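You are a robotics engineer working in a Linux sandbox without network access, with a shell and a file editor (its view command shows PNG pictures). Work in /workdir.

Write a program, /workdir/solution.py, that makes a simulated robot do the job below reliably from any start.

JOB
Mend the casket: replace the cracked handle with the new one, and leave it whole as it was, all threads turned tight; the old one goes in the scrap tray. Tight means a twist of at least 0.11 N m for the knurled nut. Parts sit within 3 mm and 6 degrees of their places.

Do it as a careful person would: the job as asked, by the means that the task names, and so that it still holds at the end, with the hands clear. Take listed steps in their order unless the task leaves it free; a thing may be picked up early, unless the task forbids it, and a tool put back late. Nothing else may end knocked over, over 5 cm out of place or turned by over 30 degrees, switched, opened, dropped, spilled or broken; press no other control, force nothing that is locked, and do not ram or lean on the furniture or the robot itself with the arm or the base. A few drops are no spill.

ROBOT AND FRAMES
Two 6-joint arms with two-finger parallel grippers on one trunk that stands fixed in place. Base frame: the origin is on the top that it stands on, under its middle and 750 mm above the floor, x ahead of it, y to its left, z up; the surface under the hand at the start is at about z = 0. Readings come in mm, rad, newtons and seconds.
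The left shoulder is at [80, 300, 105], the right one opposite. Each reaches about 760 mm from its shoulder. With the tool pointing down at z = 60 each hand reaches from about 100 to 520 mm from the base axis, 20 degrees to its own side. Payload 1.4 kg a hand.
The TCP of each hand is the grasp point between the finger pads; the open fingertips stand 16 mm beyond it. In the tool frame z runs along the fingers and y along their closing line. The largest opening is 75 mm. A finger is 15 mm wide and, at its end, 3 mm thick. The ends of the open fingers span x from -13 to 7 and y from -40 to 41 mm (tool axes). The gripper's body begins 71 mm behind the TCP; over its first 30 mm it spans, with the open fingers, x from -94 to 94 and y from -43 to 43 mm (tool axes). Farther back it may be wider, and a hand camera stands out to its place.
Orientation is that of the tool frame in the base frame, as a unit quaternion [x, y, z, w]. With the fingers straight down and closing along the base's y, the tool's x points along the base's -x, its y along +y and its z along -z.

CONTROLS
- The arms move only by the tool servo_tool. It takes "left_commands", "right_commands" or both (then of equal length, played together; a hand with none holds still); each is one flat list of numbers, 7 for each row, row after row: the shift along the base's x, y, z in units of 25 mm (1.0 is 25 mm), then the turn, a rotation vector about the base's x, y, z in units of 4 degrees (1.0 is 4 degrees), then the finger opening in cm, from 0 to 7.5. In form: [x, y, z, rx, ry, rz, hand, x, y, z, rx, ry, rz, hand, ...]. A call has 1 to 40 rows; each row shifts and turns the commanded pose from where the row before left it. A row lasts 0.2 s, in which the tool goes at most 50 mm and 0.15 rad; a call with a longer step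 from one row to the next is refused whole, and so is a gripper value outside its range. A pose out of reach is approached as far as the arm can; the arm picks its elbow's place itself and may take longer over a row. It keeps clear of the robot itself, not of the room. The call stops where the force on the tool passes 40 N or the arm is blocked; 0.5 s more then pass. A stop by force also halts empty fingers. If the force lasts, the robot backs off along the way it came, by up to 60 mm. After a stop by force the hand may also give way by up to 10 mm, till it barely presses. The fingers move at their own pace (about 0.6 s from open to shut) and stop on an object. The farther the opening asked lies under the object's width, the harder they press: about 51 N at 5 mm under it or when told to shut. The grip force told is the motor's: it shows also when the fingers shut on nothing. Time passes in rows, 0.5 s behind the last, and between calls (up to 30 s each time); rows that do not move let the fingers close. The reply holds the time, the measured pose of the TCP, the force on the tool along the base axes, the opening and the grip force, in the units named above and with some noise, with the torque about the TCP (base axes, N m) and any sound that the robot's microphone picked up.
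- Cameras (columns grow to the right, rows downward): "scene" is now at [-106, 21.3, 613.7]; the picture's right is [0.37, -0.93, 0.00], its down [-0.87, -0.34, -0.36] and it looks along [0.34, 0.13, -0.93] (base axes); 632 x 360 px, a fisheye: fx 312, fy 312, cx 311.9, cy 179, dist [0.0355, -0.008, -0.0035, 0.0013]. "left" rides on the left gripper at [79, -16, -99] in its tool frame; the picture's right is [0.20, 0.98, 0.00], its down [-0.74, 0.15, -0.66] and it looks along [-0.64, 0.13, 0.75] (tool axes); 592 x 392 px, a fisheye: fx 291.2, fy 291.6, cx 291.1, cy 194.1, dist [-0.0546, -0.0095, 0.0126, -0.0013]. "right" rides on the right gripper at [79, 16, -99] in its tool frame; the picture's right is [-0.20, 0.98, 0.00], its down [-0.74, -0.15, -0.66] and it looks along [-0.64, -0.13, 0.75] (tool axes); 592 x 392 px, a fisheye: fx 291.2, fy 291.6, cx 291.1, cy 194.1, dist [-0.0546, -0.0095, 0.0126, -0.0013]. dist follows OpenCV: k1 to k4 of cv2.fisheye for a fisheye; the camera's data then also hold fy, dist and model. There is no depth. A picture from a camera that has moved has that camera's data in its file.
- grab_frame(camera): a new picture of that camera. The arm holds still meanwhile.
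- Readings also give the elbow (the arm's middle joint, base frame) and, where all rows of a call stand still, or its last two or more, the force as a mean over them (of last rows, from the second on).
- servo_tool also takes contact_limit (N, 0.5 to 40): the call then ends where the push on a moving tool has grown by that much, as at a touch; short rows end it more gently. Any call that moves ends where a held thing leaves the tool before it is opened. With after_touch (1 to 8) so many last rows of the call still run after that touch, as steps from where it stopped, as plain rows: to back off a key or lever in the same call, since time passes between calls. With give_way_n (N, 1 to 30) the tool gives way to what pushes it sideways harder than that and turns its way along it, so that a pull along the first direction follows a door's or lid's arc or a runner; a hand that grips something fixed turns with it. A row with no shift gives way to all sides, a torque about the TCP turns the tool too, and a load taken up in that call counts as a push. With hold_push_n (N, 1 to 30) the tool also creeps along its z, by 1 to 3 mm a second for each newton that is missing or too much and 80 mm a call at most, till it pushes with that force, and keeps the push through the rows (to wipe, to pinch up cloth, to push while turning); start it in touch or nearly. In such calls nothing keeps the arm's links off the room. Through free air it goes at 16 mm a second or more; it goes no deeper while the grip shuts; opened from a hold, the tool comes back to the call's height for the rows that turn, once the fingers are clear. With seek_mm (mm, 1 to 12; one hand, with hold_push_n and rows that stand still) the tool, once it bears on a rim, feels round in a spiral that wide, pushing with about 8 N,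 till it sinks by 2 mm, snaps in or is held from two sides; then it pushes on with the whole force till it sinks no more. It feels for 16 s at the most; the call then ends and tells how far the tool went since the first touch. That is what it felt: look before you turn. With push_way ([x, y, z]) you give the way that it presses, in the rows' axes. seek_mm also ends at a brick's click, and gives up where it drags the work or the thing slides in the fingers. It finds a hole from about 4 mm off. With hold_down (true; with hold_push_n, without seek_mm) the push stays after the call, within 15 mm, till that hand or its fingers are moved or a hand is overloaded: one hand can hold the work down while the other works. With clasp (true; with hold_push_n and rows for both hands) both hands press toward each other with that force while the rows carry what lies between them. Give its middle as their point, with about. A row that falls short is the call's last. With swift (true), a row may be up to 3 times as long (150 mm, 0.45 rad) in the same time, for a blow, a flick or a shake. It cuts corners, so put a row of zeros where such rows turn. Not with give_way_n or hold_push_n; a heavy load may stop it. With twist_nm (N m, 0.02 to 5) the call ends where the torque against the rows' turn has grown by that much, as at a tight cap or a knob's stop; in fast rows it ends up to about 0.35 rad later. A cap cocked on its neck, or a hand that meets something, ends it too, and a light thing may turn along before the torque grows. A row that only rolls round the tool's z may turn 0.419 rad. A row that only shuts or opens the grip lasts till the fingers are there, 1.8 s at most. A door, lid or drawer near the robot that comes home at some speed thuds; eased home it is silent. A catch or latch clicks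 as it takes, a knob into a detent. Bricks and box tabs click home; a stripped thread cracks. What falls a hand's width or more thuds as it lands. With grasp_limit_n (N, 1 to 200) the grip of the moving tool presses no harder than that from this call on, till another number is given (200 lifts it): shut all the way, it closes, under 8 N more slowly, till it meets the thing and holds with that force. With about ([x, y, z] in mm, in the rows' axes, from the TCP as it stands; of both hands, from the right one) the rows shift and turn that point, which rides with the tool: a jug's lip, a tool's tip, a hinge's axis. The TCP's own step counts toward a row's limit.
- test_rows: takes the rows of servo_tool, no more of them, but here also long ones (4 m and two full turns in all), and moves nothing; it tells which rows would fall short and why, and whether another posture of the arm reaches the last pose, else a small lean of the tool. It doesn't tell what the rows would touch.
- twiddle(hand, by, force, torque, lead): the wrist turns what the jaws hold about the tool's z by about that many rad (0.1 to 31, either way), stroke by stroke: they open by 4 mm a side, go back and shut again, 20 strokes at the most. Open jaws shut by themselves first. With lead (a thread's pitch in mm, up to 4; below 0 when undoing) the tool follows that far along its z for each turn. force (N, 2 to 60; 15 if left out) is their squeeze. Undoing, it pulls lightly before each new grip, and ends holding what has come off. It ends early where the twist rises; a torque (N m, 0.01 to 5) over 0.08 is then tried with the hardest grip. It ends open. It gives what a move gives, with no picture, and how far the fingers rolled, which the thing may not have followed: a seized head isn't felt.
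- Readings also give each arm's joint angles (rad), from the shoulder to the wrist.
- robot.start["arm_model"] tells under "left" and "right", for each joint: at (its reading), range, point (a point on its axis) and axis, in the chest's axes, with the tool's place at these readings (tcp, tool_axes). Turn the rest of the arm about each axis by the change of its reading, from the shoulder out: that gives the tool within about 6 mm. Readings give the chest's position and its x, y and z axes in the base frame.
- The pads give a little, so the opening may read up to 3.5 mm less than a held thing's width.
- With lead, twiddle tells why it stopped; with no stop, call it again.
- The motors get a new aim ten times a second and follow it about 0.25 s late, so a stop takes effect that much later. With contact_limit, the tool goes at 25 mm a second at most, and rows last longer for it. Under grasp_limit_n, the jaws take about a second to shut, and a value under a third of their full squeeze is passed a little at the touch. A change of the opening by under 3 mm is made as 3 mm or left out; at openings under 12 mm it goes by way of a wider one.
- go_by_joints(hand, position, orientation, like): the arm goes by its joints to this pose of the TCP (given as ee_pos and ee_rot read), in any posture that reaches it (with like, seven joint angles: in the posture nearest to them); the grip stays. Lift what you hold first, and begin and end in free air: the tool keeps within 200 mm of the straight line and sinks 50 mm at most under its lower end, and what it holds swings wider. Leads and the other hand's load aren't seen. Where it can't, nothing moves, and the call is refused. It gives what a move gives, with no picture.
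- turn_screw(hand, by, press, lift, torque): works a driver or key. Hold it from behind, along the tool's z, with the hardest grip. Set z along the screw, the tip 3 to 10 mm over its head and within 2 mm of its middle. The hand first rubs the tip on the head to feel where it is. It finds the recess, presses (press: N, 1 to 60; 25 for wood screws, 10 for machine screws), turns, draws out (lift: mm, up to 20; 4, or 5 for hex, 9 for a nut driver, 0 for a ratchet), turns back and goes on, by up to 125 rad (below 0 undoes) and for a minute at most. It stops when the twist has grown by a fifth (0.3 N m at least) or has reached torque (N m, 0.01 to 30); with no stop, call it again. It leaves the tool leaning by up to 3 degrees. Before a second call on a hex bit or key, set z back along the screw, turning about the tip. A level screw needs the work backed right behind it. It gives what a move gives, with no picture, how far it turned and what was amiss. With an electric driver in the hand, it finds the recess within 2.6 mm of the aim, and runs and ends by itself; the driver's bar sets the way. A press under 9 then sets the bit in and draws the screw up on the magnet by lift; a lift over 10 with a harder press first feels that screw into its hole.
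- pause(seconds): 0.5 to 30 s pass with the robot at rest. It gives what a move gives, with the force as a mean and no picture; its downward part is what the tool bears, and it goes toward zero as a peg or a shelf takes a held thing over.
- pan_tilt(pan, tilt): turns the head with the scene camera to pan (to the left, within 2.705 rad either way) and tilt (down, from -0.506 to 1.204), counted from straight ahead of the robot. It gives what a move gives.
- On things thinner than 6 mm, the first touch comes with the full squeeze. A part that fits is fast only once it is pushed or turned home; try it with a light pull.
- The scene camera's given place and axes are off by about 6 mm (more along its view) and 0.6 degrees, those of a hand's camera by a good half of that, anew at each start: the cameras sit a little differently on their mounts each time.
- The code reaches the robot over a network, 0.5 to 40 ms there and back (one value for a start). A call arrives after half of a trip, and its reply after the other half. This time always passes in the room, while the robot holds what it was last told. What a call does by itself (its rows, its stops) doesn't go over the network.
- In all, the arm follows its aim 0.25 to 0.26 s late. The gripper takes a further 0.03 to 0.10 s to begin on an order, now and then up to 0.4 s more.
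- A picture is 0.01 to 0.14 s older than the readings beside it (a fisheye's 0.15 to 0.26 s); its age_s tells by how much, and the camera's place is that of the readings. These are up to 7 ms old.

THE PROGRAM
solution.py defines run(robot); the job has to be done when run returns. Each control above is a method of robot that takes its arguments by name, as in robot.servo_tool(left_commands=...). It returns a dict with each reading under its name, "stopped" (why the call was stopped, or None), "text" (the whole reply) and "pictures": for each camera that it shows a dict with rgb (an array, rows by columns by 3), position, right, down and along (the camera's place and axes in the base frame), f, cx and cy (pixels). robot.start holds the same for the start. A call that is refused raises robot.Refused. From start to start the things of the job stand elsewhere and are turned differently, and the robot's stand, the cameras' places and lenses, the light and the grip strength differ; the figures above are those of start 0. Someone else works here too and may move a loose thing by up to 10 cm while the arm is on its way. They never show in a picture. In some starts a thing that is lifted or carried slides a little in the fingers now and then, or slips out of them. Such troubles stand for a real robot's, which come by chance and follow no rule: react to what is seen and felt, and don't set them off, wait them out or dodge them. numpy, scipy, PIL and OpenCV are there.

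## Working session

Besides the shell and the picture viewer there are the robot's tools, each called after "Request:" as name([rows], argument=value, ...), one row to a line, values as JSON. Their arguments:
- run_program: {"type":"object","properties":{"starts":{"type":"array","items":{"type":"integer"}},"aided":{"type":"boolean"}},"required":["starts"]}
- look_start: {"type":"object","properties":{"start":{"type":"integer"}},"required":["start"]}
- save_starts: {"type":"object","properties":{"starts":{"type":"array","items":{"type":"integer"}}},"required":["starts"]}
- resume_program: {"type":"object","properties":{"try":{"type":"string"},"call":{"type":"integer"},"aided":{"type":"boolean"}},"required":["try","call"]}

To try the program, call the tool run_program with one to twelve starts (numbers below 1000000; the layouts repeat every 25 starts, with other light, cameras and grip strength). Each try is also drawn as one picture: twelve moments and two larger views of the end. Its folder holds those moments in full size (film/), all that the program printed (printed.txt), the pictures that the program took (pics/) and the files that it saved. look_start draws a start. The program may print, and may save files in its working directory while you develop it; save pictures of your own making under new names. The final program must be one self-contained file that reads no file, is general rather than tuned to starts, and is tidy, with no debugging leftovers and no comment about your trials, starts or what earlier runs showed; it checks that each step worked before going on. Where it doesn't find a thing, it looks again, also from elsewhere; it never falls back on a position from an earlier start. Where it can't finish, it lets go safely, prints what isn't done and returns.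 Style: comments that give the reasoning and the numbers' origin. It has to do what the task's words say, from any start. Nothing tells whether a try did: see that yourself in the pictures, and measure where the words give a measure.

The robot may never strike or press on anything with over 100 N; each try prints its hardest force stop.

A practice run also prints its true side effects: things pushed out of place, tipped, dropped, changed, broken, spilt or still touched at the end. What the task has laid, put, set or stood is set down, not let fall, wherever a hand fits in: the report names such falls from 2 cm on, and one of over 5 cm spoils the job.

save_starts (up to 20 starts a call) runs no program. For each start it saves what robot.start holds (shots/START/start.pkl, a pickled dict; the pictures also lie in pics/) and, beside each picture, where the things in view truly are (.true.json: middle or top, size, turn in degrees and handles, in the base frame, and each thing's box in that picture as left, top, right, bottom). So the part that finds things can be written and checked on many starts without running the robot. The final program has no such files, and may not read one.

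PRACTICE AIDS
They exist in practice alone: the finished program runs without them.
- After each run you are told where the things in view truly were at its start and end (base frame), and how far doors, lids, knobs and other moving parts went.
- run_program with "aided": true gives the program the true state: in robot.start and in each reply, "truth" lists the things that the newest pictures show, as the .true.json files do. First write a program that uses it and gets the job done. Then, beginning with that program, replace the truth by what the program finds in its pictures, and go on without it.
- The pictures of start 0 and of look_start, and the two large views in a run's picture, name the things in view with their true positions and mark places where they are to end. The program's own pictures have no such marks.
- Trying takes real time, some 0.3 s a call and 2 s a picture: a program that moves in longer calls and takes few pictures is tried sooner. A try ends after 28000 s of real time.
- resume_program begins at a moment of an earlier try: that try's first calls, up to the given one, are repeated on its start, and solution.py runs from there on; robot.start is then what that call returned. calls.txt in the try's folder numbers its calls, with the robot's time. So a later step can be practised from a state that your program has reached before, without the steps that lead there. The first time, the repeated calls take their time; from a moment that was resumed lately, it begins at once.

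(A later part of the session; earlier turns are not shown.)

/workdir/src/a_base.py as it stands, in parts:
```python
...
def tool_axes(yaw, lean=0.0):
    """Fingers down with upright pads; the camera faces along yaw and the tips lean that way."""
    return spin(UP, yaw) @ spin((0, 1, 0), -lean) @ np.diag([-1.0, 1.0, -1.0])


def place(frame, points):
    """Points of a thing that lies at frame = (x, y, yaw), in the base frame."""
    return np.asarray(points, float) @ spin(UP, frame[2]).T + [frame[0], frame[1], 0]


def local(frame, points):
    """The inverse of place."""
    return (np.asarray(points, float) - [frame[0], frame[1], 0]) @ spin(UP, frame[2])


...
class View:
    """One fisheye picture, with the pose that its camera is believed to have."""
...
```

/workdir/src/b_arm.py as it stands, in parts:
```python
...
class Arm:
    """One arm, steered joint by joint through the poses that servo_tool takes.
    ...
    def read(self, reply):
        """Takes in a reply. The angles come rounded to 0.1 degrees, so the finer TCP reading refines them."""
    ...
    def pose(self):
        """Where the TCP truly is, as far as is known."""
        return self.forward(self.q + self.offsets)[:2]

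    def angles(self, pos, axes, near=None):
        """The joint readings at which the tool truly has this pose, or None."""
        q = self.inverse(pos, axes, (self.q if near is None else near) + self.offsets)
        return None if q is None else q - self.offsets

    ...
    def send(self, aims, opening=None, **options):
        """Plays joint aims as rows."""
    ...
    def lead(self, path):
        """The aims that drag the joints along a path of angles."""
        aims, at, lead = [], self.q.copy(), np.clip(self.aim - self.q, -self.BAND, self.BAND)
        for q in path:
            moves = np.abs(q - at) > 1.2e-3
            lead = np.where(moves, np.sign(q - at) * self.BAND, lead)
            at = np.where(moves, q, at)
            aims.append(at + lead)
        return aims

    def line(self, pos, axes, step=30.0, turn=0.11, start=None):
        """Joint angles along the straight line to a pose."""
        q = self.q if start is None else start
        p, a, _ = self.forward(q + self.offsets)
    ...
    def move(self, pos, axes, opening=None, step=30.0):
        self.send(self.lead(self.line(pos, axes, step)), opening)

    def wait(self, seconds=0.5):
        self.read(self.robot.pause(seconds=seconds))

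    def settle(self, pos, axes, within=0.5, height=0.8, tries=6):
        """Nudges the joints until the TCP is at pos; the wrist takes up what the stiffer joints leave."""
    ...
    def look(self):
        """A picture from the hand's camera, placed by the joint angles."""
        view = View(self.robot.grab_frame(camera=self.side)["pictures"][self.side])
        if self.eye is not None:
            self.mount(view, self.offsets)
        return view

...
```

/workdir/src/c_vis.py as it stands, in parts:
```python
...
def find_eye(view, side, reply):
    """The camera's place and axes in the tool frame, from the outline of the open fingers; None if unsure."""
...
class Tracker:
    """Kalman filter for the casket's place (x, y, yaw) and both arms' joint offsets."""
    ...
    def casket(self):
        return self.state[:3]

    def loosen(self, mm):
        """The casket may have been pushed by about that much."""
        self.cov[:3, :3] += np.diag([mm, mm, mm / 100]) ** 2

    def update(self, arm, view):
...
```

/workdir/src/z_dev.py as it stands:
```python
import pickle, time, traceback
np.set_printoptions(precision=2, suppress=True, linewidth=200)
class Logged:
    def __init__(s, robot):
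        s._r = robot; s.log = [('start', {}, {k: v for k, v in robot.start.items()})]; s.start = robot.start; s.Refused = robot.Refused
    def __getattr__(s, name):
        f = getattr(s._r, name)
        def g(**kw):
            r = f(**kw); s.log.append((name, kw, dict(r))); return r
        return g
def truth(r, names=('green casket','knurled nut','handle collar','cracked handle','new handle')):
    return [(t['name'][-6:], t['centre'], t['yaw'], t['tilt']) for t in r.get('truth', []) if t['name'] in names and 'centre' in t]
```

View /workdir/pics/a.png

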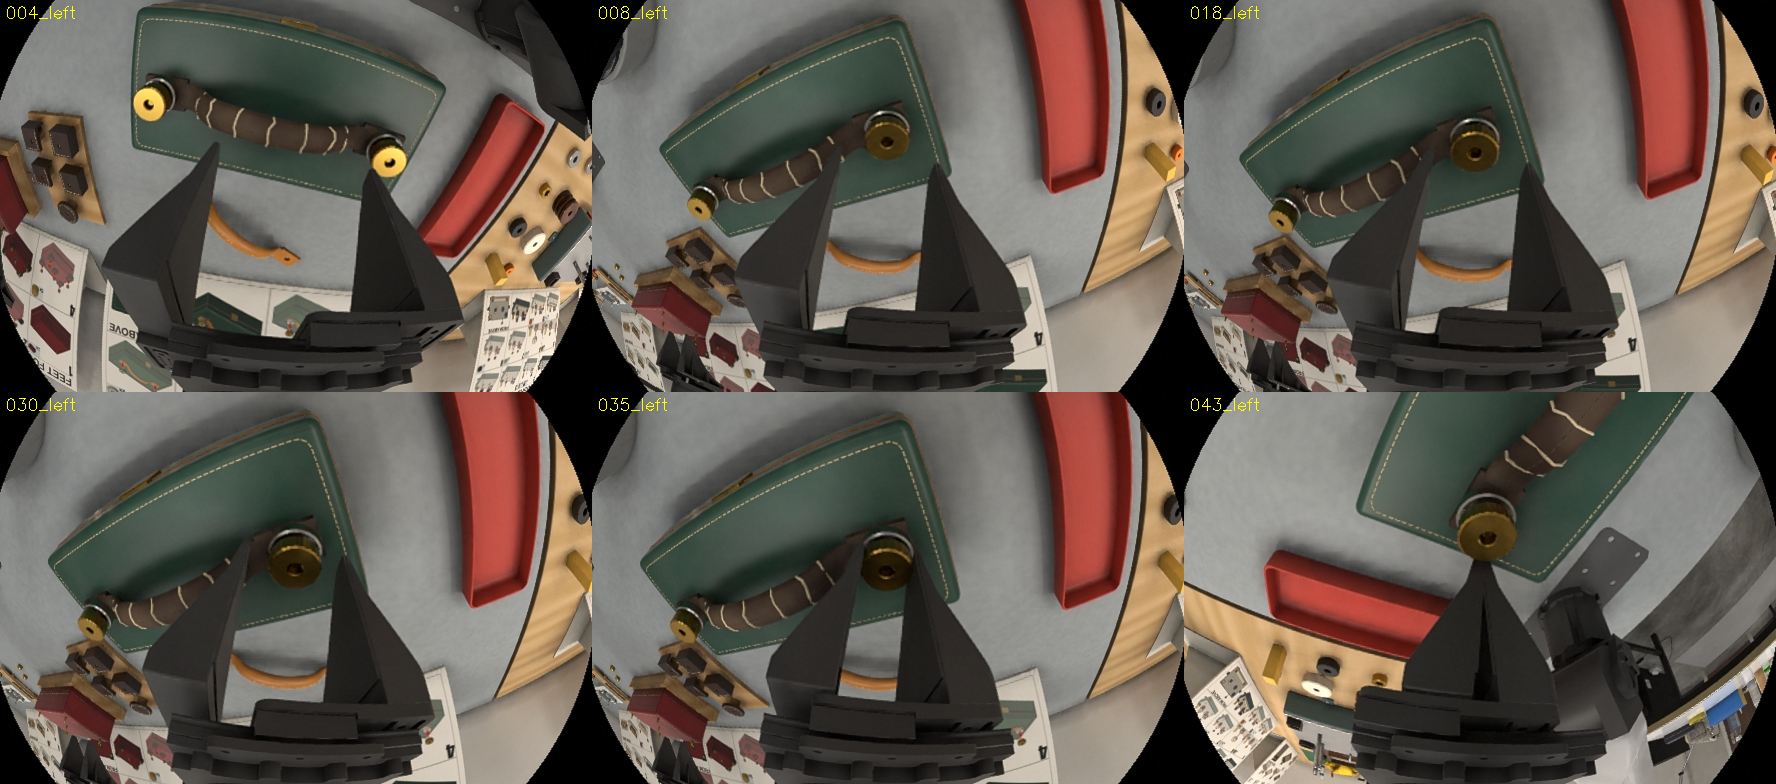

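```bash
cd /workdir && python3 - <<'E'
import re
s=open('src/b_arm.py').read()
s=s.replace('''            aims.append(at + lead)
        return aims
''','''            aims.append(at + lead)
        # The wrist follows 0.1 s (half a row) later than the big joints, so it is sent that much earlier.
        aims = np.array(aims)
        aims[:-1, 3:] += 0.48 * np.diff(path, axis=0)[:, 3:]
        return aims
''')
open('src/b_arm.py','w').write(s)
E
cat > src/x2.py <<'E'
def ease(count):
    speed = np.minimum(np.minimum(np.arange(1, count + 1), np.arange(count, 0, -1)), 3.0)
    return np.cumsum(speed) / speed.sum()

def swing(a, p0, p1, y0, y1, lean, opening=None):
    q, path = a.q, []
    for t in ease(int(abs(y1 - y0) / 0.125) + 3):
        q = a.angles(p0 + t * (p1 - p0), tool_axes(y0 + t * (y1 - y0), lean), q)
        path.append(q)
    a.send(a.lead(path), opening)

def job(robot):
    st = robot.start
    arms = [Arm(robot, s) for s in ('left', 'right')]
    for a in arms:
        a.eye = find_eye(View(st['pictures'][a.side]), a.side, st); print(a.eye[0])
    t = [t for t in st['truth'] if t['name'] == 'cracked handle'][0]
    T = Tracker(arms, [*t['centre'][:2], np.radians(t['yaw'])])
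    a = arms[0]
    def fix(tag=''):
        a.wait(); v = a.look(); ok = T.update(a, v)
        p, R = a.pose()
        print(tag, len(robot.log), ok, T.quality[0], T.casket * [1, 1, 57.3], a.offsets * 1000, 'tcp', local(T.casket, p), 'w', a.width, 'F', a.force, 'Mz', a.moment[2],
              [(x[1], x[2], x[3]) for x in truth(a.reply, ('knurled nut', 'green casket')) if x[1][1] > 100])
        return v
    R = tool_axes(0)
    a.move(np.array([330, 294, 140]), R)
    a.move(place(T.casket, [0, 0, 135]), R); fix()
    mid = T.casket[2]  # camera looks along the handle
    half = 0.85
    y0, y1 = mid - half, mid + half
    y0, y1 = -1.2, 0.8
    nut = lambda z: place(T.casket, [-80, 0, z])
    a.move(nut(125), tool_axes(y1), 36); fix()
    swing(a, nut(125), nut(115), y1, y0, 0); fix()
    z = 93
    a.move(nut(110), tool_axes(y0)); a.settle(nut(110), tool_axes(y0)); fix()
    a.move(nut(z), tool_axes(y0), step=6); a.settle(nut(z), tool_axes(y0)); fix()
    for k in range(6):
        a.send([a.aim] * 2, 0, grasp_limit_n=20)
        fix('shut')
        swing(a, nut(z), nut(z + 0.5), y0, y1, 0); T.loosen(2)
        fix('turned')
        a.send([a.aim] * 2, 33)
        z += 0.5
        swing(a, nut(z), nut(z), y1, y0, 0); T.loosen(2)
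        fix('back')
        a.settle(nut(z), tool_axes(y0))
E
cat src/a_base.py src/b_arm.py src/c_vis.py src/z_dev.py src/x2.py > solution.py
```

```text
(no output)
```

Request:
run_program(starts=[0], aided=true)

```text
start 0: the program crashed; ended at 0 s after 0 calls; force stops 0; side effects: none; picture: runs/007_start0/film.png
truly, at the start (base frame, mm): green casket middle [201.0, 122.0, 42.0], turned -92.0 degrees; new handle middle [387.0, 112.0, 18.0], turned 56.0 degrees; knurled nut middle [205.0, 202.0, 81.0], turned -92.0 degrees; knurled nut middle [199.0, 42.0, 81.0], turned -92.0 degrees; cracked handle middle [202.0, 122.0, 79.0], turned -92.0 degrees; scrap tray top [245.0, 367.0, 4.0], turned -90.0 degrees; red box bag middle [395.0, -380.0, 56.0], turned -90.0 degrees; corner guard middle [352.0, -188.0, 21.0], turned 180.0 degrees; leather rosette middle [417.0, -155.0, 27.0], turned -90.0 degrees; corner guard middle [292.0, -188.0, 21.0], turned 180.0 degrees; peg board middle [357.0, -155.0, 15.0], turned -90.0 degrees; scrap tray middle [245.0, 367.0, 13.0], turned -90.0 degrees; corner guard middle [352.0, -122.0, 21.0], turned 90.0 degrees; corner guard middle [292.0, -122.0, 21.0], turned 90.0 degrees; beeswax stick middle [370.0, 520.0, 28.0], turned -82.0 degrees; leaflet middle [639.0, -380.0, 133.0], turned -90.0 degrees
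truly, at the end (base frame, mm): green casket middle [201.0, 122.0, 42.0], turned -92.0 degrees; new handle middle [387.0, 112.0, 18.0], turned 56.0 degrees; knurled nut middle [205.0, 202.0, 81.0], turned -92.0 degrees; knurled nut middle [199.0, 42.0, 81.0], turned -92.0 degrees; cracked handle middle [202.0, 122.0, 79.0], turned -92.0 degrees; scrap tray top [245.0, 367.0, 4.0], turned -90.0 degrees; red box bag middle [395.0, -380.0, 56.0], turned -90.0 degrees; corner guard middle [352.0, -188.0, 21.0], turned 180.0 degrees; leather rosette middle [417.0, -155.0, 27.0], turned -90.0 degrees; corner guard middle [292.0, -188.0, 21.0], turned 180.0 degrees; peg board middle [357.0, -155.0, 15.0], turned -90.0 degrees; scrap tray middle [245.0, 367.0, 13.0], turned -90.0 degrees; corner guard middle [352.0, -122.0, 21.0], turned 90.0 degrees; corner guard middle [292.0, -122.0, 21.0], turned 90.0 degrees; beeswax stick middle [370.0, 520.0, 28.0], turned -82.0 degrees; leaflet middle [639.0, -380.0, 133.0], turned -90.0 degrees
Traceback (most recent call last):
KeyError: 'run'
```

```bash
cd /workdir && cat >> src/z_dev.py <<'E'
def run(robot):
    robot = Logged(robot)
    try: job(robot)
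    except Exception: traceback.print_exc()
    pickle.dump(robot.log, open('log.pkl', 'wb'))
E
cat src/a_base.py src/b_arm.py src/c_vis.py src/z_dev.py src/x2.py > solution.py
```

```text
(no output)
```

Request:
run_program(starts=[0], aided=true)

```text
start 0: the program ran to its end; ended at 137 s after 108 calls; force stops 0; side effects: none; picture: runs/008_start0/film.png
truly, at the start (base frame, mm): green casket middle [201.0, 122.0, 42.0], turned -92.0 degrees; new handle middle [387.0, 112.0, 18.0], turned 56.0 degrees; knurled nut middle [205.0, 202.0, 81.0], turned -92.0 degrees; knurled nut middle [199.0, 42.0, 81.0], turned -92.0 degrees; cracked handle middle [202.0, 122.0, 79.0], turned -92.0 degrees; scrap tray top [245.0, 367.0, 4.0], turned -90.0 degrees; red box bag middle [395.0, -380.0, 56.0], turned -90.0 degrees; corner guard middle [352.0, -188.0, 21.0], turned 180.0 degrees; leather rosette middle [417.0, -155.0, 27.0], turned -90.0 degrees; corner guard middle [292.0, -188.0, 21.0], turned 180.0 degrees; peg board middle [357.0, -155.0, 15.0], turned -90.0 degrees; scrap tray middle [245.0, 367.0, 13.0], turned -90.0 degrees; corner guard middle [352.0, -122.0, 21.0], turned 90.0 degrees; corner guard middle [292.0, -122.0, 21.0], turned 90.0 degrees; beeswax stick middle [370.0, 520.0, 28.0], turned -82.0 degrees; leaflet middle [639.0, -380.0, 133.0], turned -90.0 degrees
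truly, at the end (base frame, mm): green casket middle [201.0, 122.0, 42.0], turned -92.0 degrees; new handle middle [387.0, 112.0, 18.0], turned 56.0 degrees; handle collar middle [206.0, 202.0, 71.0], turned -92.0 degrees; knurled nut middle [206.0, 202.0, 83.0], turned -126.0 degrees; knurled nut middle [199.0, 42.0, 81.0], turned -92.0 degrees; cracked handle middle [203.0, 122.0, 80.0], turned -92.0 degrees; scrap tray top [245.0, 367.0, 4.0], turned -90.0 degrees; red box bag middle [395.0, -380.0, 56.0], turned -90.0 degrees; corner guard middle [352.0, -188.0, 21.0], turned 180.0 degrees; leather rosette middle [417.0, -155.0, 27.0], turned -90.0 degrees; corner guard middle [292.0, -188.0, 21.0], turned 180.0 degrees; peg board middle [357.0, -155.0, 15.0], turned -90.0 degrees; scrap tray middle [245.0, 367.0, 13.0], turned -90.0 degrees; corner guard middle [352.0, -122.0, 21.0], turned 90.0 degrees; corner guard middle [292.0, -122.0, 21.0], turned 90.0 degrees; leaflet middle [639.0, -380.0, 133.0], turned -90.0 degrees
 14.67] tcp [-80.39  -0.26  94.02] w 24.0 F [-2.   3.7  0.2] Mz -0.03 [([201.0, 122.0, 42.0], -92.0, 0), ([205.0, 202.0, 82.0], 137.0, 0)]
turned 57 True 614 [207.87 119.81 -92.64] [ -3.8   -8.84   4.43 -31.34 -26.66  10.9 ] tcp [-79.78  -0.37  94.35] w 24.0 F [ 4.  -2.3  0.6] Mz -0.06 [([201.0, 122.0, 42.0], -92.0, 0), ([205.0, 202.0, 82.0], -110.0, 0)]
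back 61 True 673 [208.06 120.19 -92.88] [ -6.35  -4.81   5.16 -31.66 -26.82  13.09] tcp [-81.08  -0.38  92.48] w 33.0 F [ 3.8 -2.1  0.5] Mz 0.1 [([201.0, 122.0, 42.0], -92.0, 0), ([205.0, 202.0, 82.0], -110.0, 0)]
shut 68 True 660 [208.04 120.33 -92.74] [ -6.76  -5.94   6.72 -30.6  -27.43  13.63] tcp [-79.99  -0.04  93.78] w 23.6 F [0.6 1.4 0. ] Mz -0.03 [([201.0, 122.0, 42.0], -92.0, 0), ([205.0, 202.0, 82.0], -110.0, 0)]
turned 71 True 614 [208.17 120.3  -92.59] [ -4.96  -7.78   4.58 -30.1  -27.83  10.64] tcp [-79.92   0.03  94.24] w 23.6 F [ 3.4 -3.7  2. ] Mz -0.08 [([201.0, 122.0, 42.0], -92.0, 0), ([206.0, 202.0, 83.0], 4.0, 0)]
back 75 True 693 [208.24 120.62 -92.8 ] [ -8.76  -5.81   5.49 -30.04 -26.46  13.25] tcp [-80.47  -0.15  92.65] w 33.7 F [ 3.8 -1.2  0.4] Mz 0.05 [([201.0, 122.0, 42.0], -92.0, 0), ([206.0, 202.0, 83.0], 4.0, 0)]
shut 82 True 660 [208.55 120.89 -92.77] [ -8.84  -6.42   6.06 -30.1  -25.1    9.67] tcp [-79.86   0.09  95.78] w 23.6 F [-0.8  0.4  0.6] Mz 0.0 [([201.0, 122.0, 42.0], -92.0, 0), ([206.0, 202.0, 83.0], 4.0, 0)]
turned 85 True 601 [208.61 120.76 -92.55] [ -8.08  -6.82   3.32 -29.74 -30.28   8.67] tcp [-80.13   0.18  96.06] w 23.6 F [ 2.8 -2.6  2.1] Mz -0.1 [([201.0, 122.0, 42.0], -92.0, 0), ([206.0, 202.0, 83.0], 119.0, 0)]
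back 89 True 686 [208.98 121.08 -92.71] [-10.95  -5.21   5.22 -30.7  -26.12  12.33] tcp [-81.58  -0.03  92.94] w 33.7 F [ 3.3 -2.   1.9] Mz 0.02 [([201.0, 122.0, 42.0], -92.0, 0), ([206.0, 202.0, 83.0], 119.0, 0)]
shut 98 True 649 [209.01 121.21 -92.72] [-10.04  -5.45   6.16 -30.7  -23.79   8.13] tcp [-80.51  -0.23  94.  ] w 24.0 F [-0.6 -0.3  0.2] Mz 0.0 [([201.0, 122.0, 42.0], -92.0, 0), ([206.0, 202.0, 83.0], 119.0, 0)]
turned 101 True 613 [209.03 121.03 -92.54] [ -9.73  -5.46   2.99 -30.15 -27.34   8.24] tcp [-79.55  -0.27  94.49] w 23.8 F [ 3.3 -2.8  1.3] Mz -0.08 [([201.0, 122.0, 42.0], -92.0, 0), ([206.0, 202.0, 83.0], -126.0, 0)]
back 105 True 684 [209.28 121.23 -92.66] [-13.17  -6.07   5.32 -30.38 -27.49  12.15] tcp [-81.14   0.64  93.44] w 32.8 F [ 4.4 -2.   1.3] Mz 0.07 [([201.0, 122.0, 42.0], -92.0, 0), ([206.0, 202.0, 83.0], -126.0, 0)]
```

```bash
cd /workdir; cat runs/008_start0/printed.txt
```

```text
[  79.72  -18.44 -101.3 ]
[ 78.94  18.31 -98.6 ]
 5 True 814 [206.3  120.89 -92.91] [ -1.26 -12.15  13.72 -28.2  -24.46  12.09] tcp [  5.54  -5.32 134.78] w 75.0 F [-0.6  2.3 -0.3] Mz -0.08 [([201.0, 122.0, 42.0], -92.0, 0), ([205.0, 202.0, 81.0], -92.0, 0)]
 8 True 577 [207.28 119.76 -92.88] [ -0.27 -10.77   5.76 -32.09 -26.87   9.66] tcp [-81.47   1.04 126.4 ] w 36.0 F [ 1.7 -0.3  0.9] Mz -0.08 [([201.0, 122.0, 42.0], -92.0, 0), ([205.0, 202.0, 81.0], -92.0, 0)]
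 11 True 652 [207.4  119.72 -92.88] [ -0.85  -7.37   6.4  -28.52 -25.56  16.71] tcp [-82.6   -0.79 113.43] w 36.0 F [ 2.9 -1.6  2.2] Mz 0.04 [([201.0, 122.0, 42.0], -92.0, 0), ([205.0, 202.0, 81.0], -92.0, 0)]
 20 True 661 [207.46 119.81 -92.91] [ -2.46  -7.22   7.44 -29.7  -24.86  13.97] tcp [-79.48   0.7  109.6 ] w 36.0 F [ 1.4  0.6 -2.4] Mz -0.08 [([201.0, 122.0, 42.0], -92.0, 0), ([205.0, 202.0, 81.0], -92.0, 0)]
 25 True 697 [207.41 119.88 -92.88] [ -3.38  -6.24   6.88 -29.16 -22.22  13.28] tcp [-80.29   0.75  92.5 ] w 36.0 F [-0.3  1.1 -1.9] Mz -0.01 [([201.0, 122.0, 42.0], -92.0, 0), ([205.0, 202.0, 81.0], -92.0, 0)]
shut 28 True 667 [207.41 119.91 -92.86] [ -3.01  -6.51   6.68 -28.04 -22.81  13.47] tcp [-79.86   0.02  92.55] w 24.0 F [ 0.8 -0.5  0.1] Mz 0.03 [([201.0, 122.0, 42.0], -92.0, 0), ([205.0, 202.0, 81.0], -92.0, 0)]
turned 31 True 607 [207.29 119.8  -92.61] [ -2.47  -7.01   3.4  -28.23 -29.97  12.02] tcp [-80.     0.14  93.02] w 24.0 F [ 2.9 -3.1  1.5] Mz -0.1 [([201.0, 122.0, 42.0], -92.0, 0), ([205.0, 202.0, 82.0], 22.0, 0)]
back 35 True 696 [207.4  119.92 -92.87] [ -4.73  -5.78   5.55 -30.48 -27.14  15.05] tcp [-81.59  -1.48  91.99] w 33.0 F [ 3.7 -1.4  1.5] Mz 0.07 [([201.0, 122.0, 42.0], -92.0, 0), ([205.0, 202.0, 82.0], 22.0, 0)]
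shut 42 True 666 [207.47 119.96 -92.83] [ -2.73  -7.03   6.68 -30.76 -25.02  13.83] tcp [-80.5   -0.19  94.03] w 24.0 F [-1.7  1.  -1. ] Mz 0.04 [([201.0, 122.0, 42.0], -92.0, 0), ([205.0, 202.0, 82.0], 22.0, 0)]
turned 45 True 620 [207.47 119.79 -92.59] [ -2.61  -6.83   2.75 -28.4  -27.12  13.28] tcp [-79.46  -0.35  94.27] w 24.0 F [ 4.1 -2.4  1.9] Mz -0.09 [([201.0, 122.0, 42.0], -92.0, 0), ([205.0, 202.0, 82.0], 137.0, 0)]
back 49 True 676 [207.69 119.92 -92.76] [ -4.82  -5.87   5.73 -30.71 -26.92  16.34] tcp [-81.49  -1.19  91.85] w 33.0 F [ 3.3 -1.5  0.4] Mz 0.06 [([201.0, 122.0, 42.0], -92.0, 0), ([205.0, 202.0, 82.0], 137.0, 0)]
shut 54 True 667 [207.71 120.02 -92.76] [ -5.    -6.58   6.85 -30.9  -26.03  14.67] tcp [-80.39  -0.26  94.02] w 24.0 F [-2.   3.7  0.2] Mz -0.03 [([201.0, 122.0, 42.0], -92.0, 0), ([205.0, 202.0, 82.0], 137.0, 0)]
turned 57 True 614 [207.87 119.81 -92.64] [ -3.8   -8.84   4.43 -31.34 -26.66  10.9 ] tcp [-79.78  -0.37  94.35] w 24.0 F [ 4.  -2.3  0.6] Mz -0.06 [([201.0, 122.0, 42.0], -92.0, 0), ([205.0, 202.0, 82.0], -110.0, 0)]
back 61 True 673 [208.06 120.19 -92.88] [ -6.35  -4.81   5.16 -31.66 -26.82  13.09] tcp [-81.08  -0.38  92.48] w 33.0 F [ 3.8 -2.1  0.5] Mz 0.1 [([201.0, 122.0, 42.0], -92.0, 0), ([205.0, 202.0, 82.0], -110.0, 0)]
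shut 68 True 660 [208.04 120.33 -92.74] [ -6.76  -5.94   6.72 -30.6  -27.43  13.63] tcp [-79.99  -0.04  93.78] w 23.6 F [0.6 1.4 0. ] Mz -0.03 [([201.0, 122.0, 42.0], -92.0, 0), ([205.0, 202.0, 82.0], -110.0, 0)]
turned 71 True 614 [208.17 120.3  -92.59] [ -4.96  -7.78   4.58 -30.1  -27.83  10.64] tcp [-79.92   0.03  94.24] w 23.6 F [ 3.4 -3.7  2. ] Mz -0.08 [([201.0, 122.0, 42.0], -92.0, 0), ([206.0, 202.0, 83.0], 4.0, 0)]
back 75 True 693 [208.24 120.62 -92.8 ] [ -8.76  -5.81   5.49 -30.04 -26.46  13.25] tcp [-80.47  -0.15  92.65] w 33.7 F [ 3.8 -1.2  0.4] Mz 0.05 [([201.0, 122.0, 42.0], -92.0, 0), ([206.0, 202.0, 83.0], 4.0, 0)]
shut 82 True 660 [208.55 120.89 -92.77] [ -8.84  -6.42   6.06 -30.1  -25.1    9.67] tcp [-79.86   0.09  95.78] w 23.6 F [-0.8  0.4  0.6] Mz 0.0 [([201.0, 122.0, 42.0], -92.0, 0), ([206.0, 202.0, 83.0], 4.0, 0)]
turned 85 True 601 [208.61 120.76 -92.55] [ -8.08  -6.82   3.32 -29.74 -30.28   8.67] tcp [-80.13   0.18  96.06] w 23.6 F [ 2.8 -2.6  2.1] Mz -0.1 [([201.0, 122.0, 42.0], -92.0, 0), ([206.0, 202.0, 83.0], 119.0, 0)]
back 89 True 686 [208.98 121.08 -92.71] [-10.95  -5.21   5.22 -30.7  -26.12  12.33] tcp [-81.58  -0.03  92.94] w 33.7 F [ 3.3 -2.   1.9] Mz 0.02 [([201.0, 122.0, 42.0], -92.0, 0), ([206.0, 202.0, 83.0], 119.0, 0)]
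shut 98 True 649 [209.01 121.21 -92.72] [-10.04  -5.45   6.16 -30.7  -23.79   8.13] tcp [-80.51  -0.23  94.  ] w 24.0 F [-0.6 -0.3  0.2] Mz 0.0 [([201.0, 122.0, 42.0], -92.0, 0), ([206.0, 202.0, 83.0], 119.0, 0)]
turned 101 True 613 [209.03 121.03 -92.54] [ -9.73  -5.46   2.99 -30.15 -27.34   8.24] tcp [-79.55  -0.27  94.49] w 23.8 F [ 3.3 -2.8  1.3] Mz -0.08 [([201.0, 122.0, 42.0], -92.0, 0), ([206.0, 202.0, 83.0], -126.0, 0)]
back 105 True 684 [209.28 121.23 -92.66] [-13.17  -6.07   5.32 -30.38 -27.49  12.15] tcp [-81.14   0.64  93.44] w 32.8 F [ 4.4 -2.   1.3] Mz 0.07 [([201.0, 122.0, 42.0], -92.0, 0), ([206.0, 202.0, 83.0], -126.0, 0)]
```

```bash
cd /workdir && ls runs/008_start0/pics | grep png | head -30; cat runs/008_start0/calls.txt | head -40; python3 - <<'E'
import cv2,numpy as np
ims=[]
for n,(x,y) in [('004',(110,40)),('030',(150,80)),('034',(150,80))]:
    import glob
    fs=sorted(glob.glob('runs/008_start0/pics/*_left.png'))
for k,f in enumerate([fs[1],fs[5],fs[7]]):
    im=cv2.imread(f)[20:260,100:440]
    ims.append(cv2.resize(im,None,fx=2.5,fy=2.5,interpolation=cv2.INTER_CUBIC))
cv2.imwrite('pics/a.png',np.vstack([np.hstack(ims[:2]),np.hstack([ims[2],ims[2]*0])]))
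E
```

```text
000_left.png
000_right.png
000_scene.png
004_left.png
008_left.png
012_left.png
022_left.png
028_left.png
031_left.png
035_left.png
040_left.png
048_left.png
052_left.png
057_left.png
063_left.png
067_left.png
072_left.png
080_left.png
084_left.png
089_left.png
097_left.png
101_left.png
106_left.png
116_left.png
120_left.png
125_left.png
1 1.4 s servo_tool
2 3.6 s servo_tool
3 4.6 s pause
4 4.6 s grab_frame
5 7.0 s servo_tool
6 8.0 s pause
7 8.0 s grab_frame
8 12.5 s servo_tool
9 13.5 s pause
10 13.5 s grab_frame
11 14.4 s servo_tool
12 15.3 s servo_tool
13 16.2 s servo_tool
14 17.1 s servo_tool
15 18.1 s servo_tool
16 19.0 s servo_tool
17 19.9 s servo_tool
18 20.9 s pause
19 20.9 s grab_frame
20 22.2 s servo_tool
21 23.2 s servo_tool
22 24.1 s servo_tool
23 25.1 s pause
24 25.1 s grab_frame
25 26.8 s servo_tool
26 27.9 s pause
27 27.9 s grab_frame
28 32.4 s servo_tool
29 33.4 s pause
30 33.4 s grab_frame
31 34.5 s servo_tool
32 38.8 s servo_tool
33 39.8 s pause
34 39.9 s grab_frame
35 41.0 s servo_tool
36 41.9 s servo_tool
37 42.8 s servo_tool
38 43.7 s servo_tool
39 45.2 s servo_tool
40 46.2 s pause
```

View /workdir/pics/a.png

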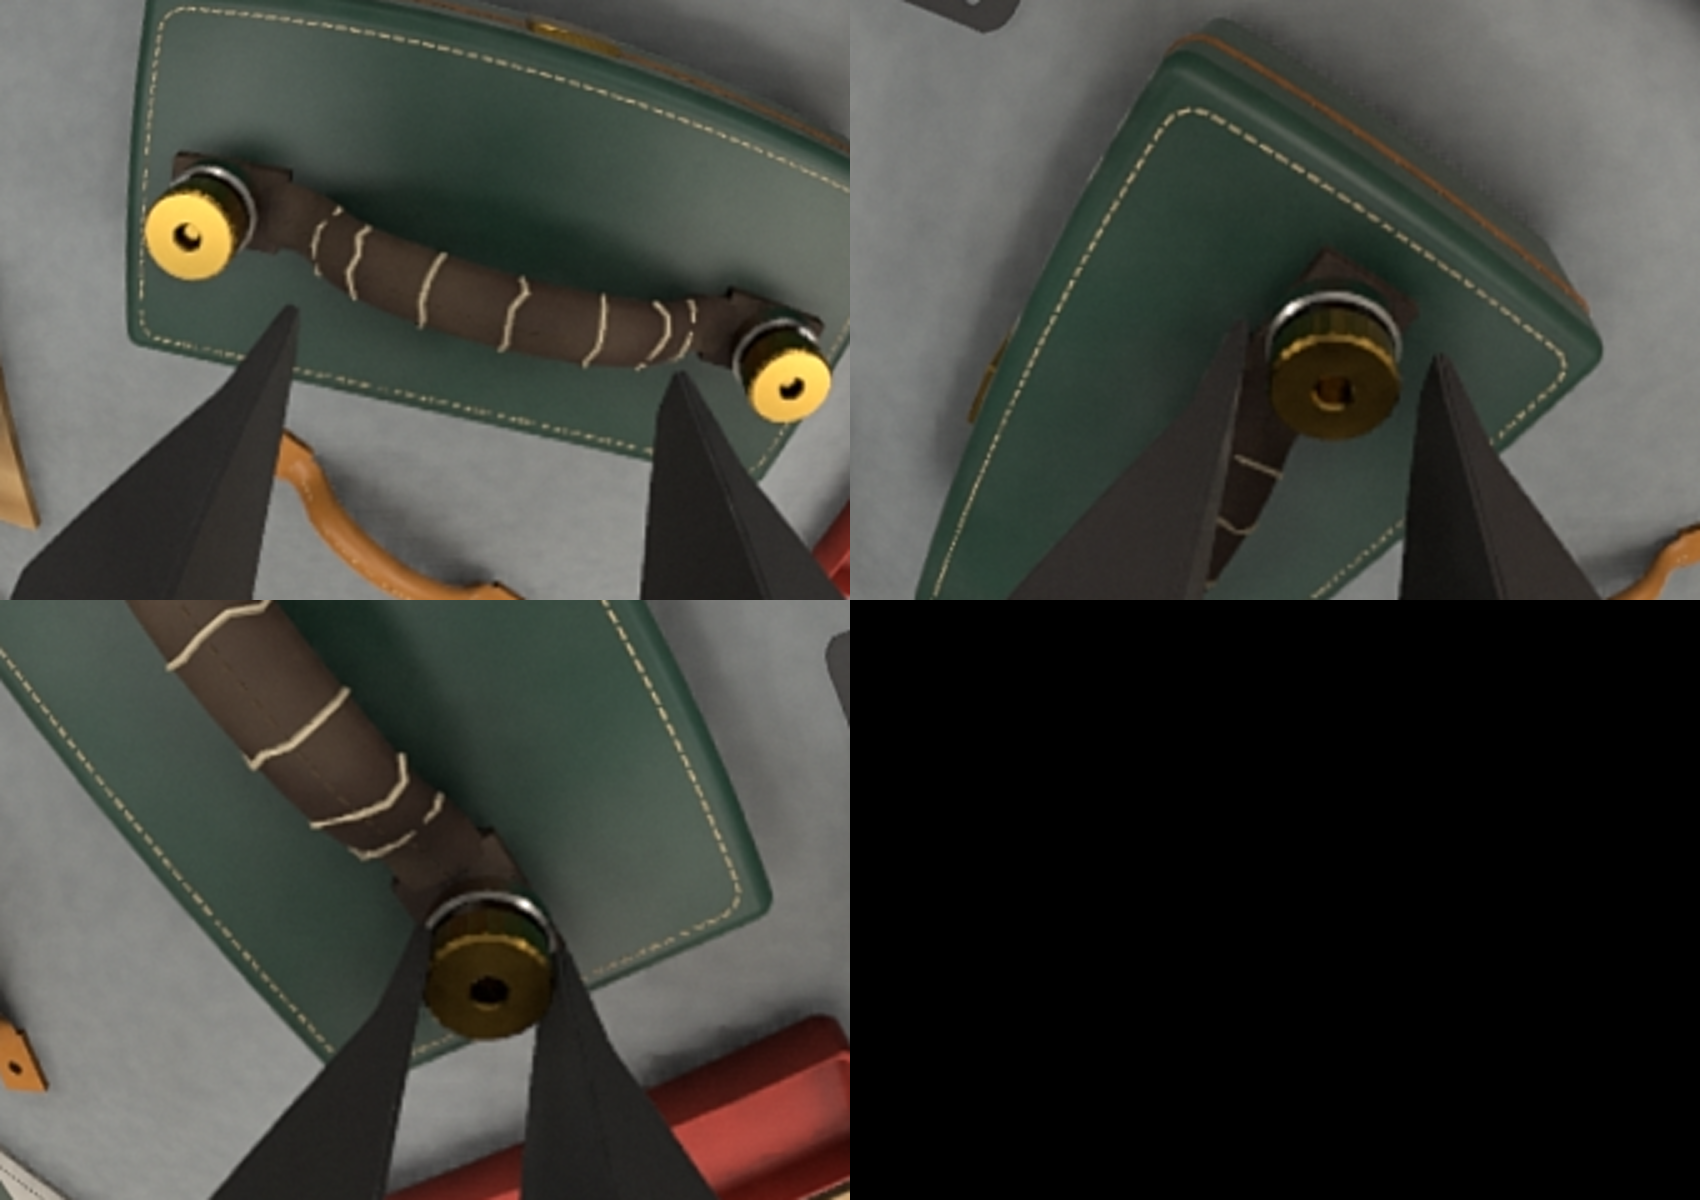

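```bash
cd /workdir && python3 - <<'E'
s=open('src/z_dev.py').read()
s=s.replace("r = f(**kw); s.log.append((name, kw, dict(r))); return r","t=time.time(); r = f(**kw); s.log.append((name, kw, dict(r, real=time.time()-t))); return r")
open('src/z_dev.py','w').write(s)
s=open('src/x2.py').read()
i=s.index("    mid = T.casket[2]")
s=s[:i]+'''    nut = lambda z: place(T.casket, [-80, 0, z])
    y0, y1 = -1.9, 0.9
    for y in np.arange(-2.6,1.6,0.2): print(y, a.angles(nut(95), tool_axes(y)))
    print(a.limits)
    a.move(nut(125), tool_axes(y1), 36); fix()
    swing(a, nut(125), nut(115), y1, y0, 0); fix()
    z = 93.5
    a.move(nut(110), tool_axes(y0)); a.settle(nut(110), tool_axes(y0)); fix()
    a.move(nut(z), tool_axes(y0), step=6); a.settle(nut(z), tool_axes(y0)); fix()
    for k in range(22):
        a.send([a.aim] * 2, 0, grasp_limit_n=20)
        swing(a, nut(z), nut(z + 0.45), y0, y1, 0)
        print(k, 'w', a.width, a.force, a.moment, local(T.casket, a.pose()[0]), [(x[1], x[2], x[3]) for x in truth(a.reply, ('knurled nut', 'green casket')) if x[1][1] > 100])
        if k % 4 == 3: T.loosen(2); fix('turned')
        a.send([a.aim] * 1, 33)
        z += 0.45
        swing(a, nut(z), nut(z), y1, y0, 0)
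        print('   back', local(T.casket, a.pose()[0]), [(x[1], x[2], x[3]) for x in truth(a.reply, ('knurled nut',)) if x[1][1] > 100])
    fix()
    for n in ('servo_tool', 'pause', 'grab_frame'):
        v = [r['real'] for m, _, r in robot.log if m == n]; print(n, len(v), np.sum(v))
'''
open('src/x3.py','w').write(s)
E
cat src/a_base.py src/b_arm.py src/c_vis.py src/z_dev.py src/x3.py > solution.py
```

```text
(no output)
```

Request:
run_program(starts=[0], aided=true)

```text
start 0: the program ran to its end; ended at 330 s after 122 calls; force stops 0; side effects: none; picture: runs/009_start0/film.png
truly, at the start (base frame, mm): green casket middle [201.0, 122.0, 42.0], turned -92.0 degrees; new handle middle [387.0, 112.0, 18.0], turned 56.0 degrees; knurled nut middle [205.0, 202.0, 81.0], turned -92.0 degrees; knurled nut middle [199.0, 42.0, 81.0], turned -92.0 degrees; cracked handle middle [202.0, 122.0, 79.0], turned -92.0 degrees; scrap tray top [245.0, 367.0, 4.0], turned -90.0 degrees; red box bag middle [395.0, -380.0, 56.0], turned -90.0 degrees; corner guard middle [352.0, -188.0, 21.0], turned 180.0 degrees; leather rosette middle [417.0, -155.0, 27.0], turned -90.0 degrees; corner guard middle [292.0, -188.0, 21.0], turned 180.0 degrees; peg board middle [357.0, -155.0, 15.0], turned -90.0 degrees; scrap tray middle [245.0, 367.0, 13.0], turned -90.0 degrees; corner guard middle [352.0, -122.0, 21.0], turned 90.0 degrees; corner guard middle [292.0, -122.0, 21.0], turned 90.0 degrees; beeswax stick middle [370.0, 520.0, 28.0], turned -82.0 degrees; leaflet middle [639.0, -380.0, 133.0], turned -90.0 degrees
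truly, at the end (base frame, mm): green casket middle [200.0, 123.0, 42.0], turned -92.0 degrees; new handle middle [387.0, 112.0, 18.0], turned 56.0 degrees; handle collar middle [204.0, 203.0, 71.0], turned -92.0 degrees; handle collar middle [199.0, 43.0, 71.0], turned -92.0 degrees; knurled nut middle [204.0, 203.0, 87.0], turned -171.0 degrees; knurled nut middle [199.0, 43.0, 81.0], turned -92.0 degrees; cracked handle middle [201.0, 123.0, 80.0], turned -92.0 degrees; scrap tray top [245.0, 367.0, 4.0], turned -90.0 degrees; red box bag middle [395.0, -380.0, 56.0], turned -90.0 degrees; corner guard middle [352.0, -188.0, 21.0], turned 180.0 degrees; leather rosette middle [417.0, -155.0, 27.0], turned -90.0 degrees; corner guard middle [292.0, -188.0, 21.0], turned 180.0 degrees; peg board middle [357.0, -155.0, 15.0], turned -90.0 degrees; scrap tray middle [245.0, 367.0, 13.0], turned -90.0 degrees; corner guard middle [352.0, -122.0, 21.0], turned 90.0 degrees; corner guard middle [292.0, -122.0, 21.0], turned 90.0 degrees
2.0], -92.0, 0), ([204.0, 203.0, 88.0], -17.0, 1)]
   back [-78.98  -0.14  99.93] [([204.0, 203.0, 87.0], -16.0, 0)]
14 w 24.0 [ 3.6 -1.8  1.5] [-0.04 -0.01 -0.05] [-79.78  -0.62 100.38] [([200.0, 123.0, 42.0], -92.0, 0), ([205.0, 203.0, 88.0], 144.0, 1)]
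   back [-78.65  -0.61 101.  ] [([205.0, 203.0, 87.0], 144.0, 0)]
15 w 23.6 [ 3.2 -2.9  2.1] [ 0.04 -0.02 -0.03] [-80.11  -0.95 100.91] [([200.0, 123.0, 42.0], -92.0, 0), ([205.0, 203.0, 88.0], -53.0, 1)]
turned 93 True 550 [208.81 118.55 -93.  ] [  5.91   5.33  -5.4  -34.15 -28.75  11.63] tcp [-79.74  -0.54 101.3 ] w 23.6 F [ 3.  -2.3  2.3] Mz -0.04 [([200.0, 123.0, 42.0], -92.0, 0), ([205.0, 203.0, 88.0], -53.0, 1)]
   back [-78.49  -0.54 100.79] [([205.0, 203.0, 87.0], -53.0, 0)]
16 w 24.0 [ 3.4 -0.7  1.7] [-0.09 -0.04 -0.07] [-79.66  -0.18 101.4 ] [([200.0, 123.0, 42.0], -92.0, 0), ([205.0, 203.0, 88.0], 106.0, 0)]
   back [-79.25  -0.7  100.82] [([205.0, 203.0, 87.0], 107.0, 0)]
17 w 24.0 [ 3.3 -1.8  1. ] [-0.04 -0.1  -0.06] [-79.    -0.69 101.12] [([200.0, 123.0, 42.0], -92.0, 0), ([205.0, 203.0, 89.0], -94.0, 0)]
   back [-80.57  -1.25 100.72] [([205.0, 203.0, 87.0], -93.0, 0)]
18 w 23.6 [ 2.6 -2.1  0.9] [ 0.01 -0.02 -0.07] [-78.4   -1.2  101.89] [([200.0, 123.0, 42.0], -92.0, 0), ([205.0, 203.0, 89.0], 67.0, 1)]
   back [-80.14  -0.81 102.05] [([204.0, 203.0, 87.0], 67.0, 0)]
19 w 24.1 [ 2.6 -2.6  2.3] [ 0.02 -0.01 -0.05] [-78.88  -1.13 102.74] [([200.0, 123.0, 42.0], -92.0, 0), ([205.0, 204.0, 89.0], -133.0, 0)]
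turned 111 True 542 [208.47 118.6  -92.84] [  5.76   5.64  -5.23 -33.95 -28.57  11.97] tcp [-78.8   -0.47 102.55] w 24.1 F [ 1.4 -2.1  1.4] Mz -0.03 [([200.0, 123.0, 42.0], -92.0, 0), ([205.0, 203.0, 89.0], -132.0, 0)]
   back [-81.12  -0.49 103.4 ] [([205.0, 203.0, 87.0], -132.0, 0)]
20 w 24.0 [ 1.9 -2.   0.9] [-0.07  0.   -0.07] [-78.21  -1.96 104.15] [([200.0, 123.0, 42.0], -92.0, 0), ([204.0, 204.0, 89.0], 29.0, 0)]
   back [-81.75   0.53 103.37] [([204.0, 203.0, 87.0], 30.0, 0)]
21 w 23.6 [ 3.2 -1.7  1.4] [-0.1  -0.01 -0.03] [-78.12  -1.84 103.2 ] [([200.0, 123.0, 42.0], -92.0, 0), ([204.0, 204.0, 88.0], -171.0, 0)]
   back [-80.83   0.41 104.78] [([204.0, 203.0, 87.0], -171.0, 0)]
 123 True 535 [208.79 118.69 -93.09] [  3.82  24.59 -13.57 -25.84 -18.59  10.27] tcp [-81.99   1.55 104.22] w 32.6 F [ 3.9 -0.9  1.8] Mz 0.06 [([200.0, 123.0, 42.0], -92.0, 0), ([204.0, 203.0, 87.0], -171.0, 0)]
servo_tool 100 256.12469959259033
pause 11 11.213508129119873
grab_frame 11 11.073510646820068
```

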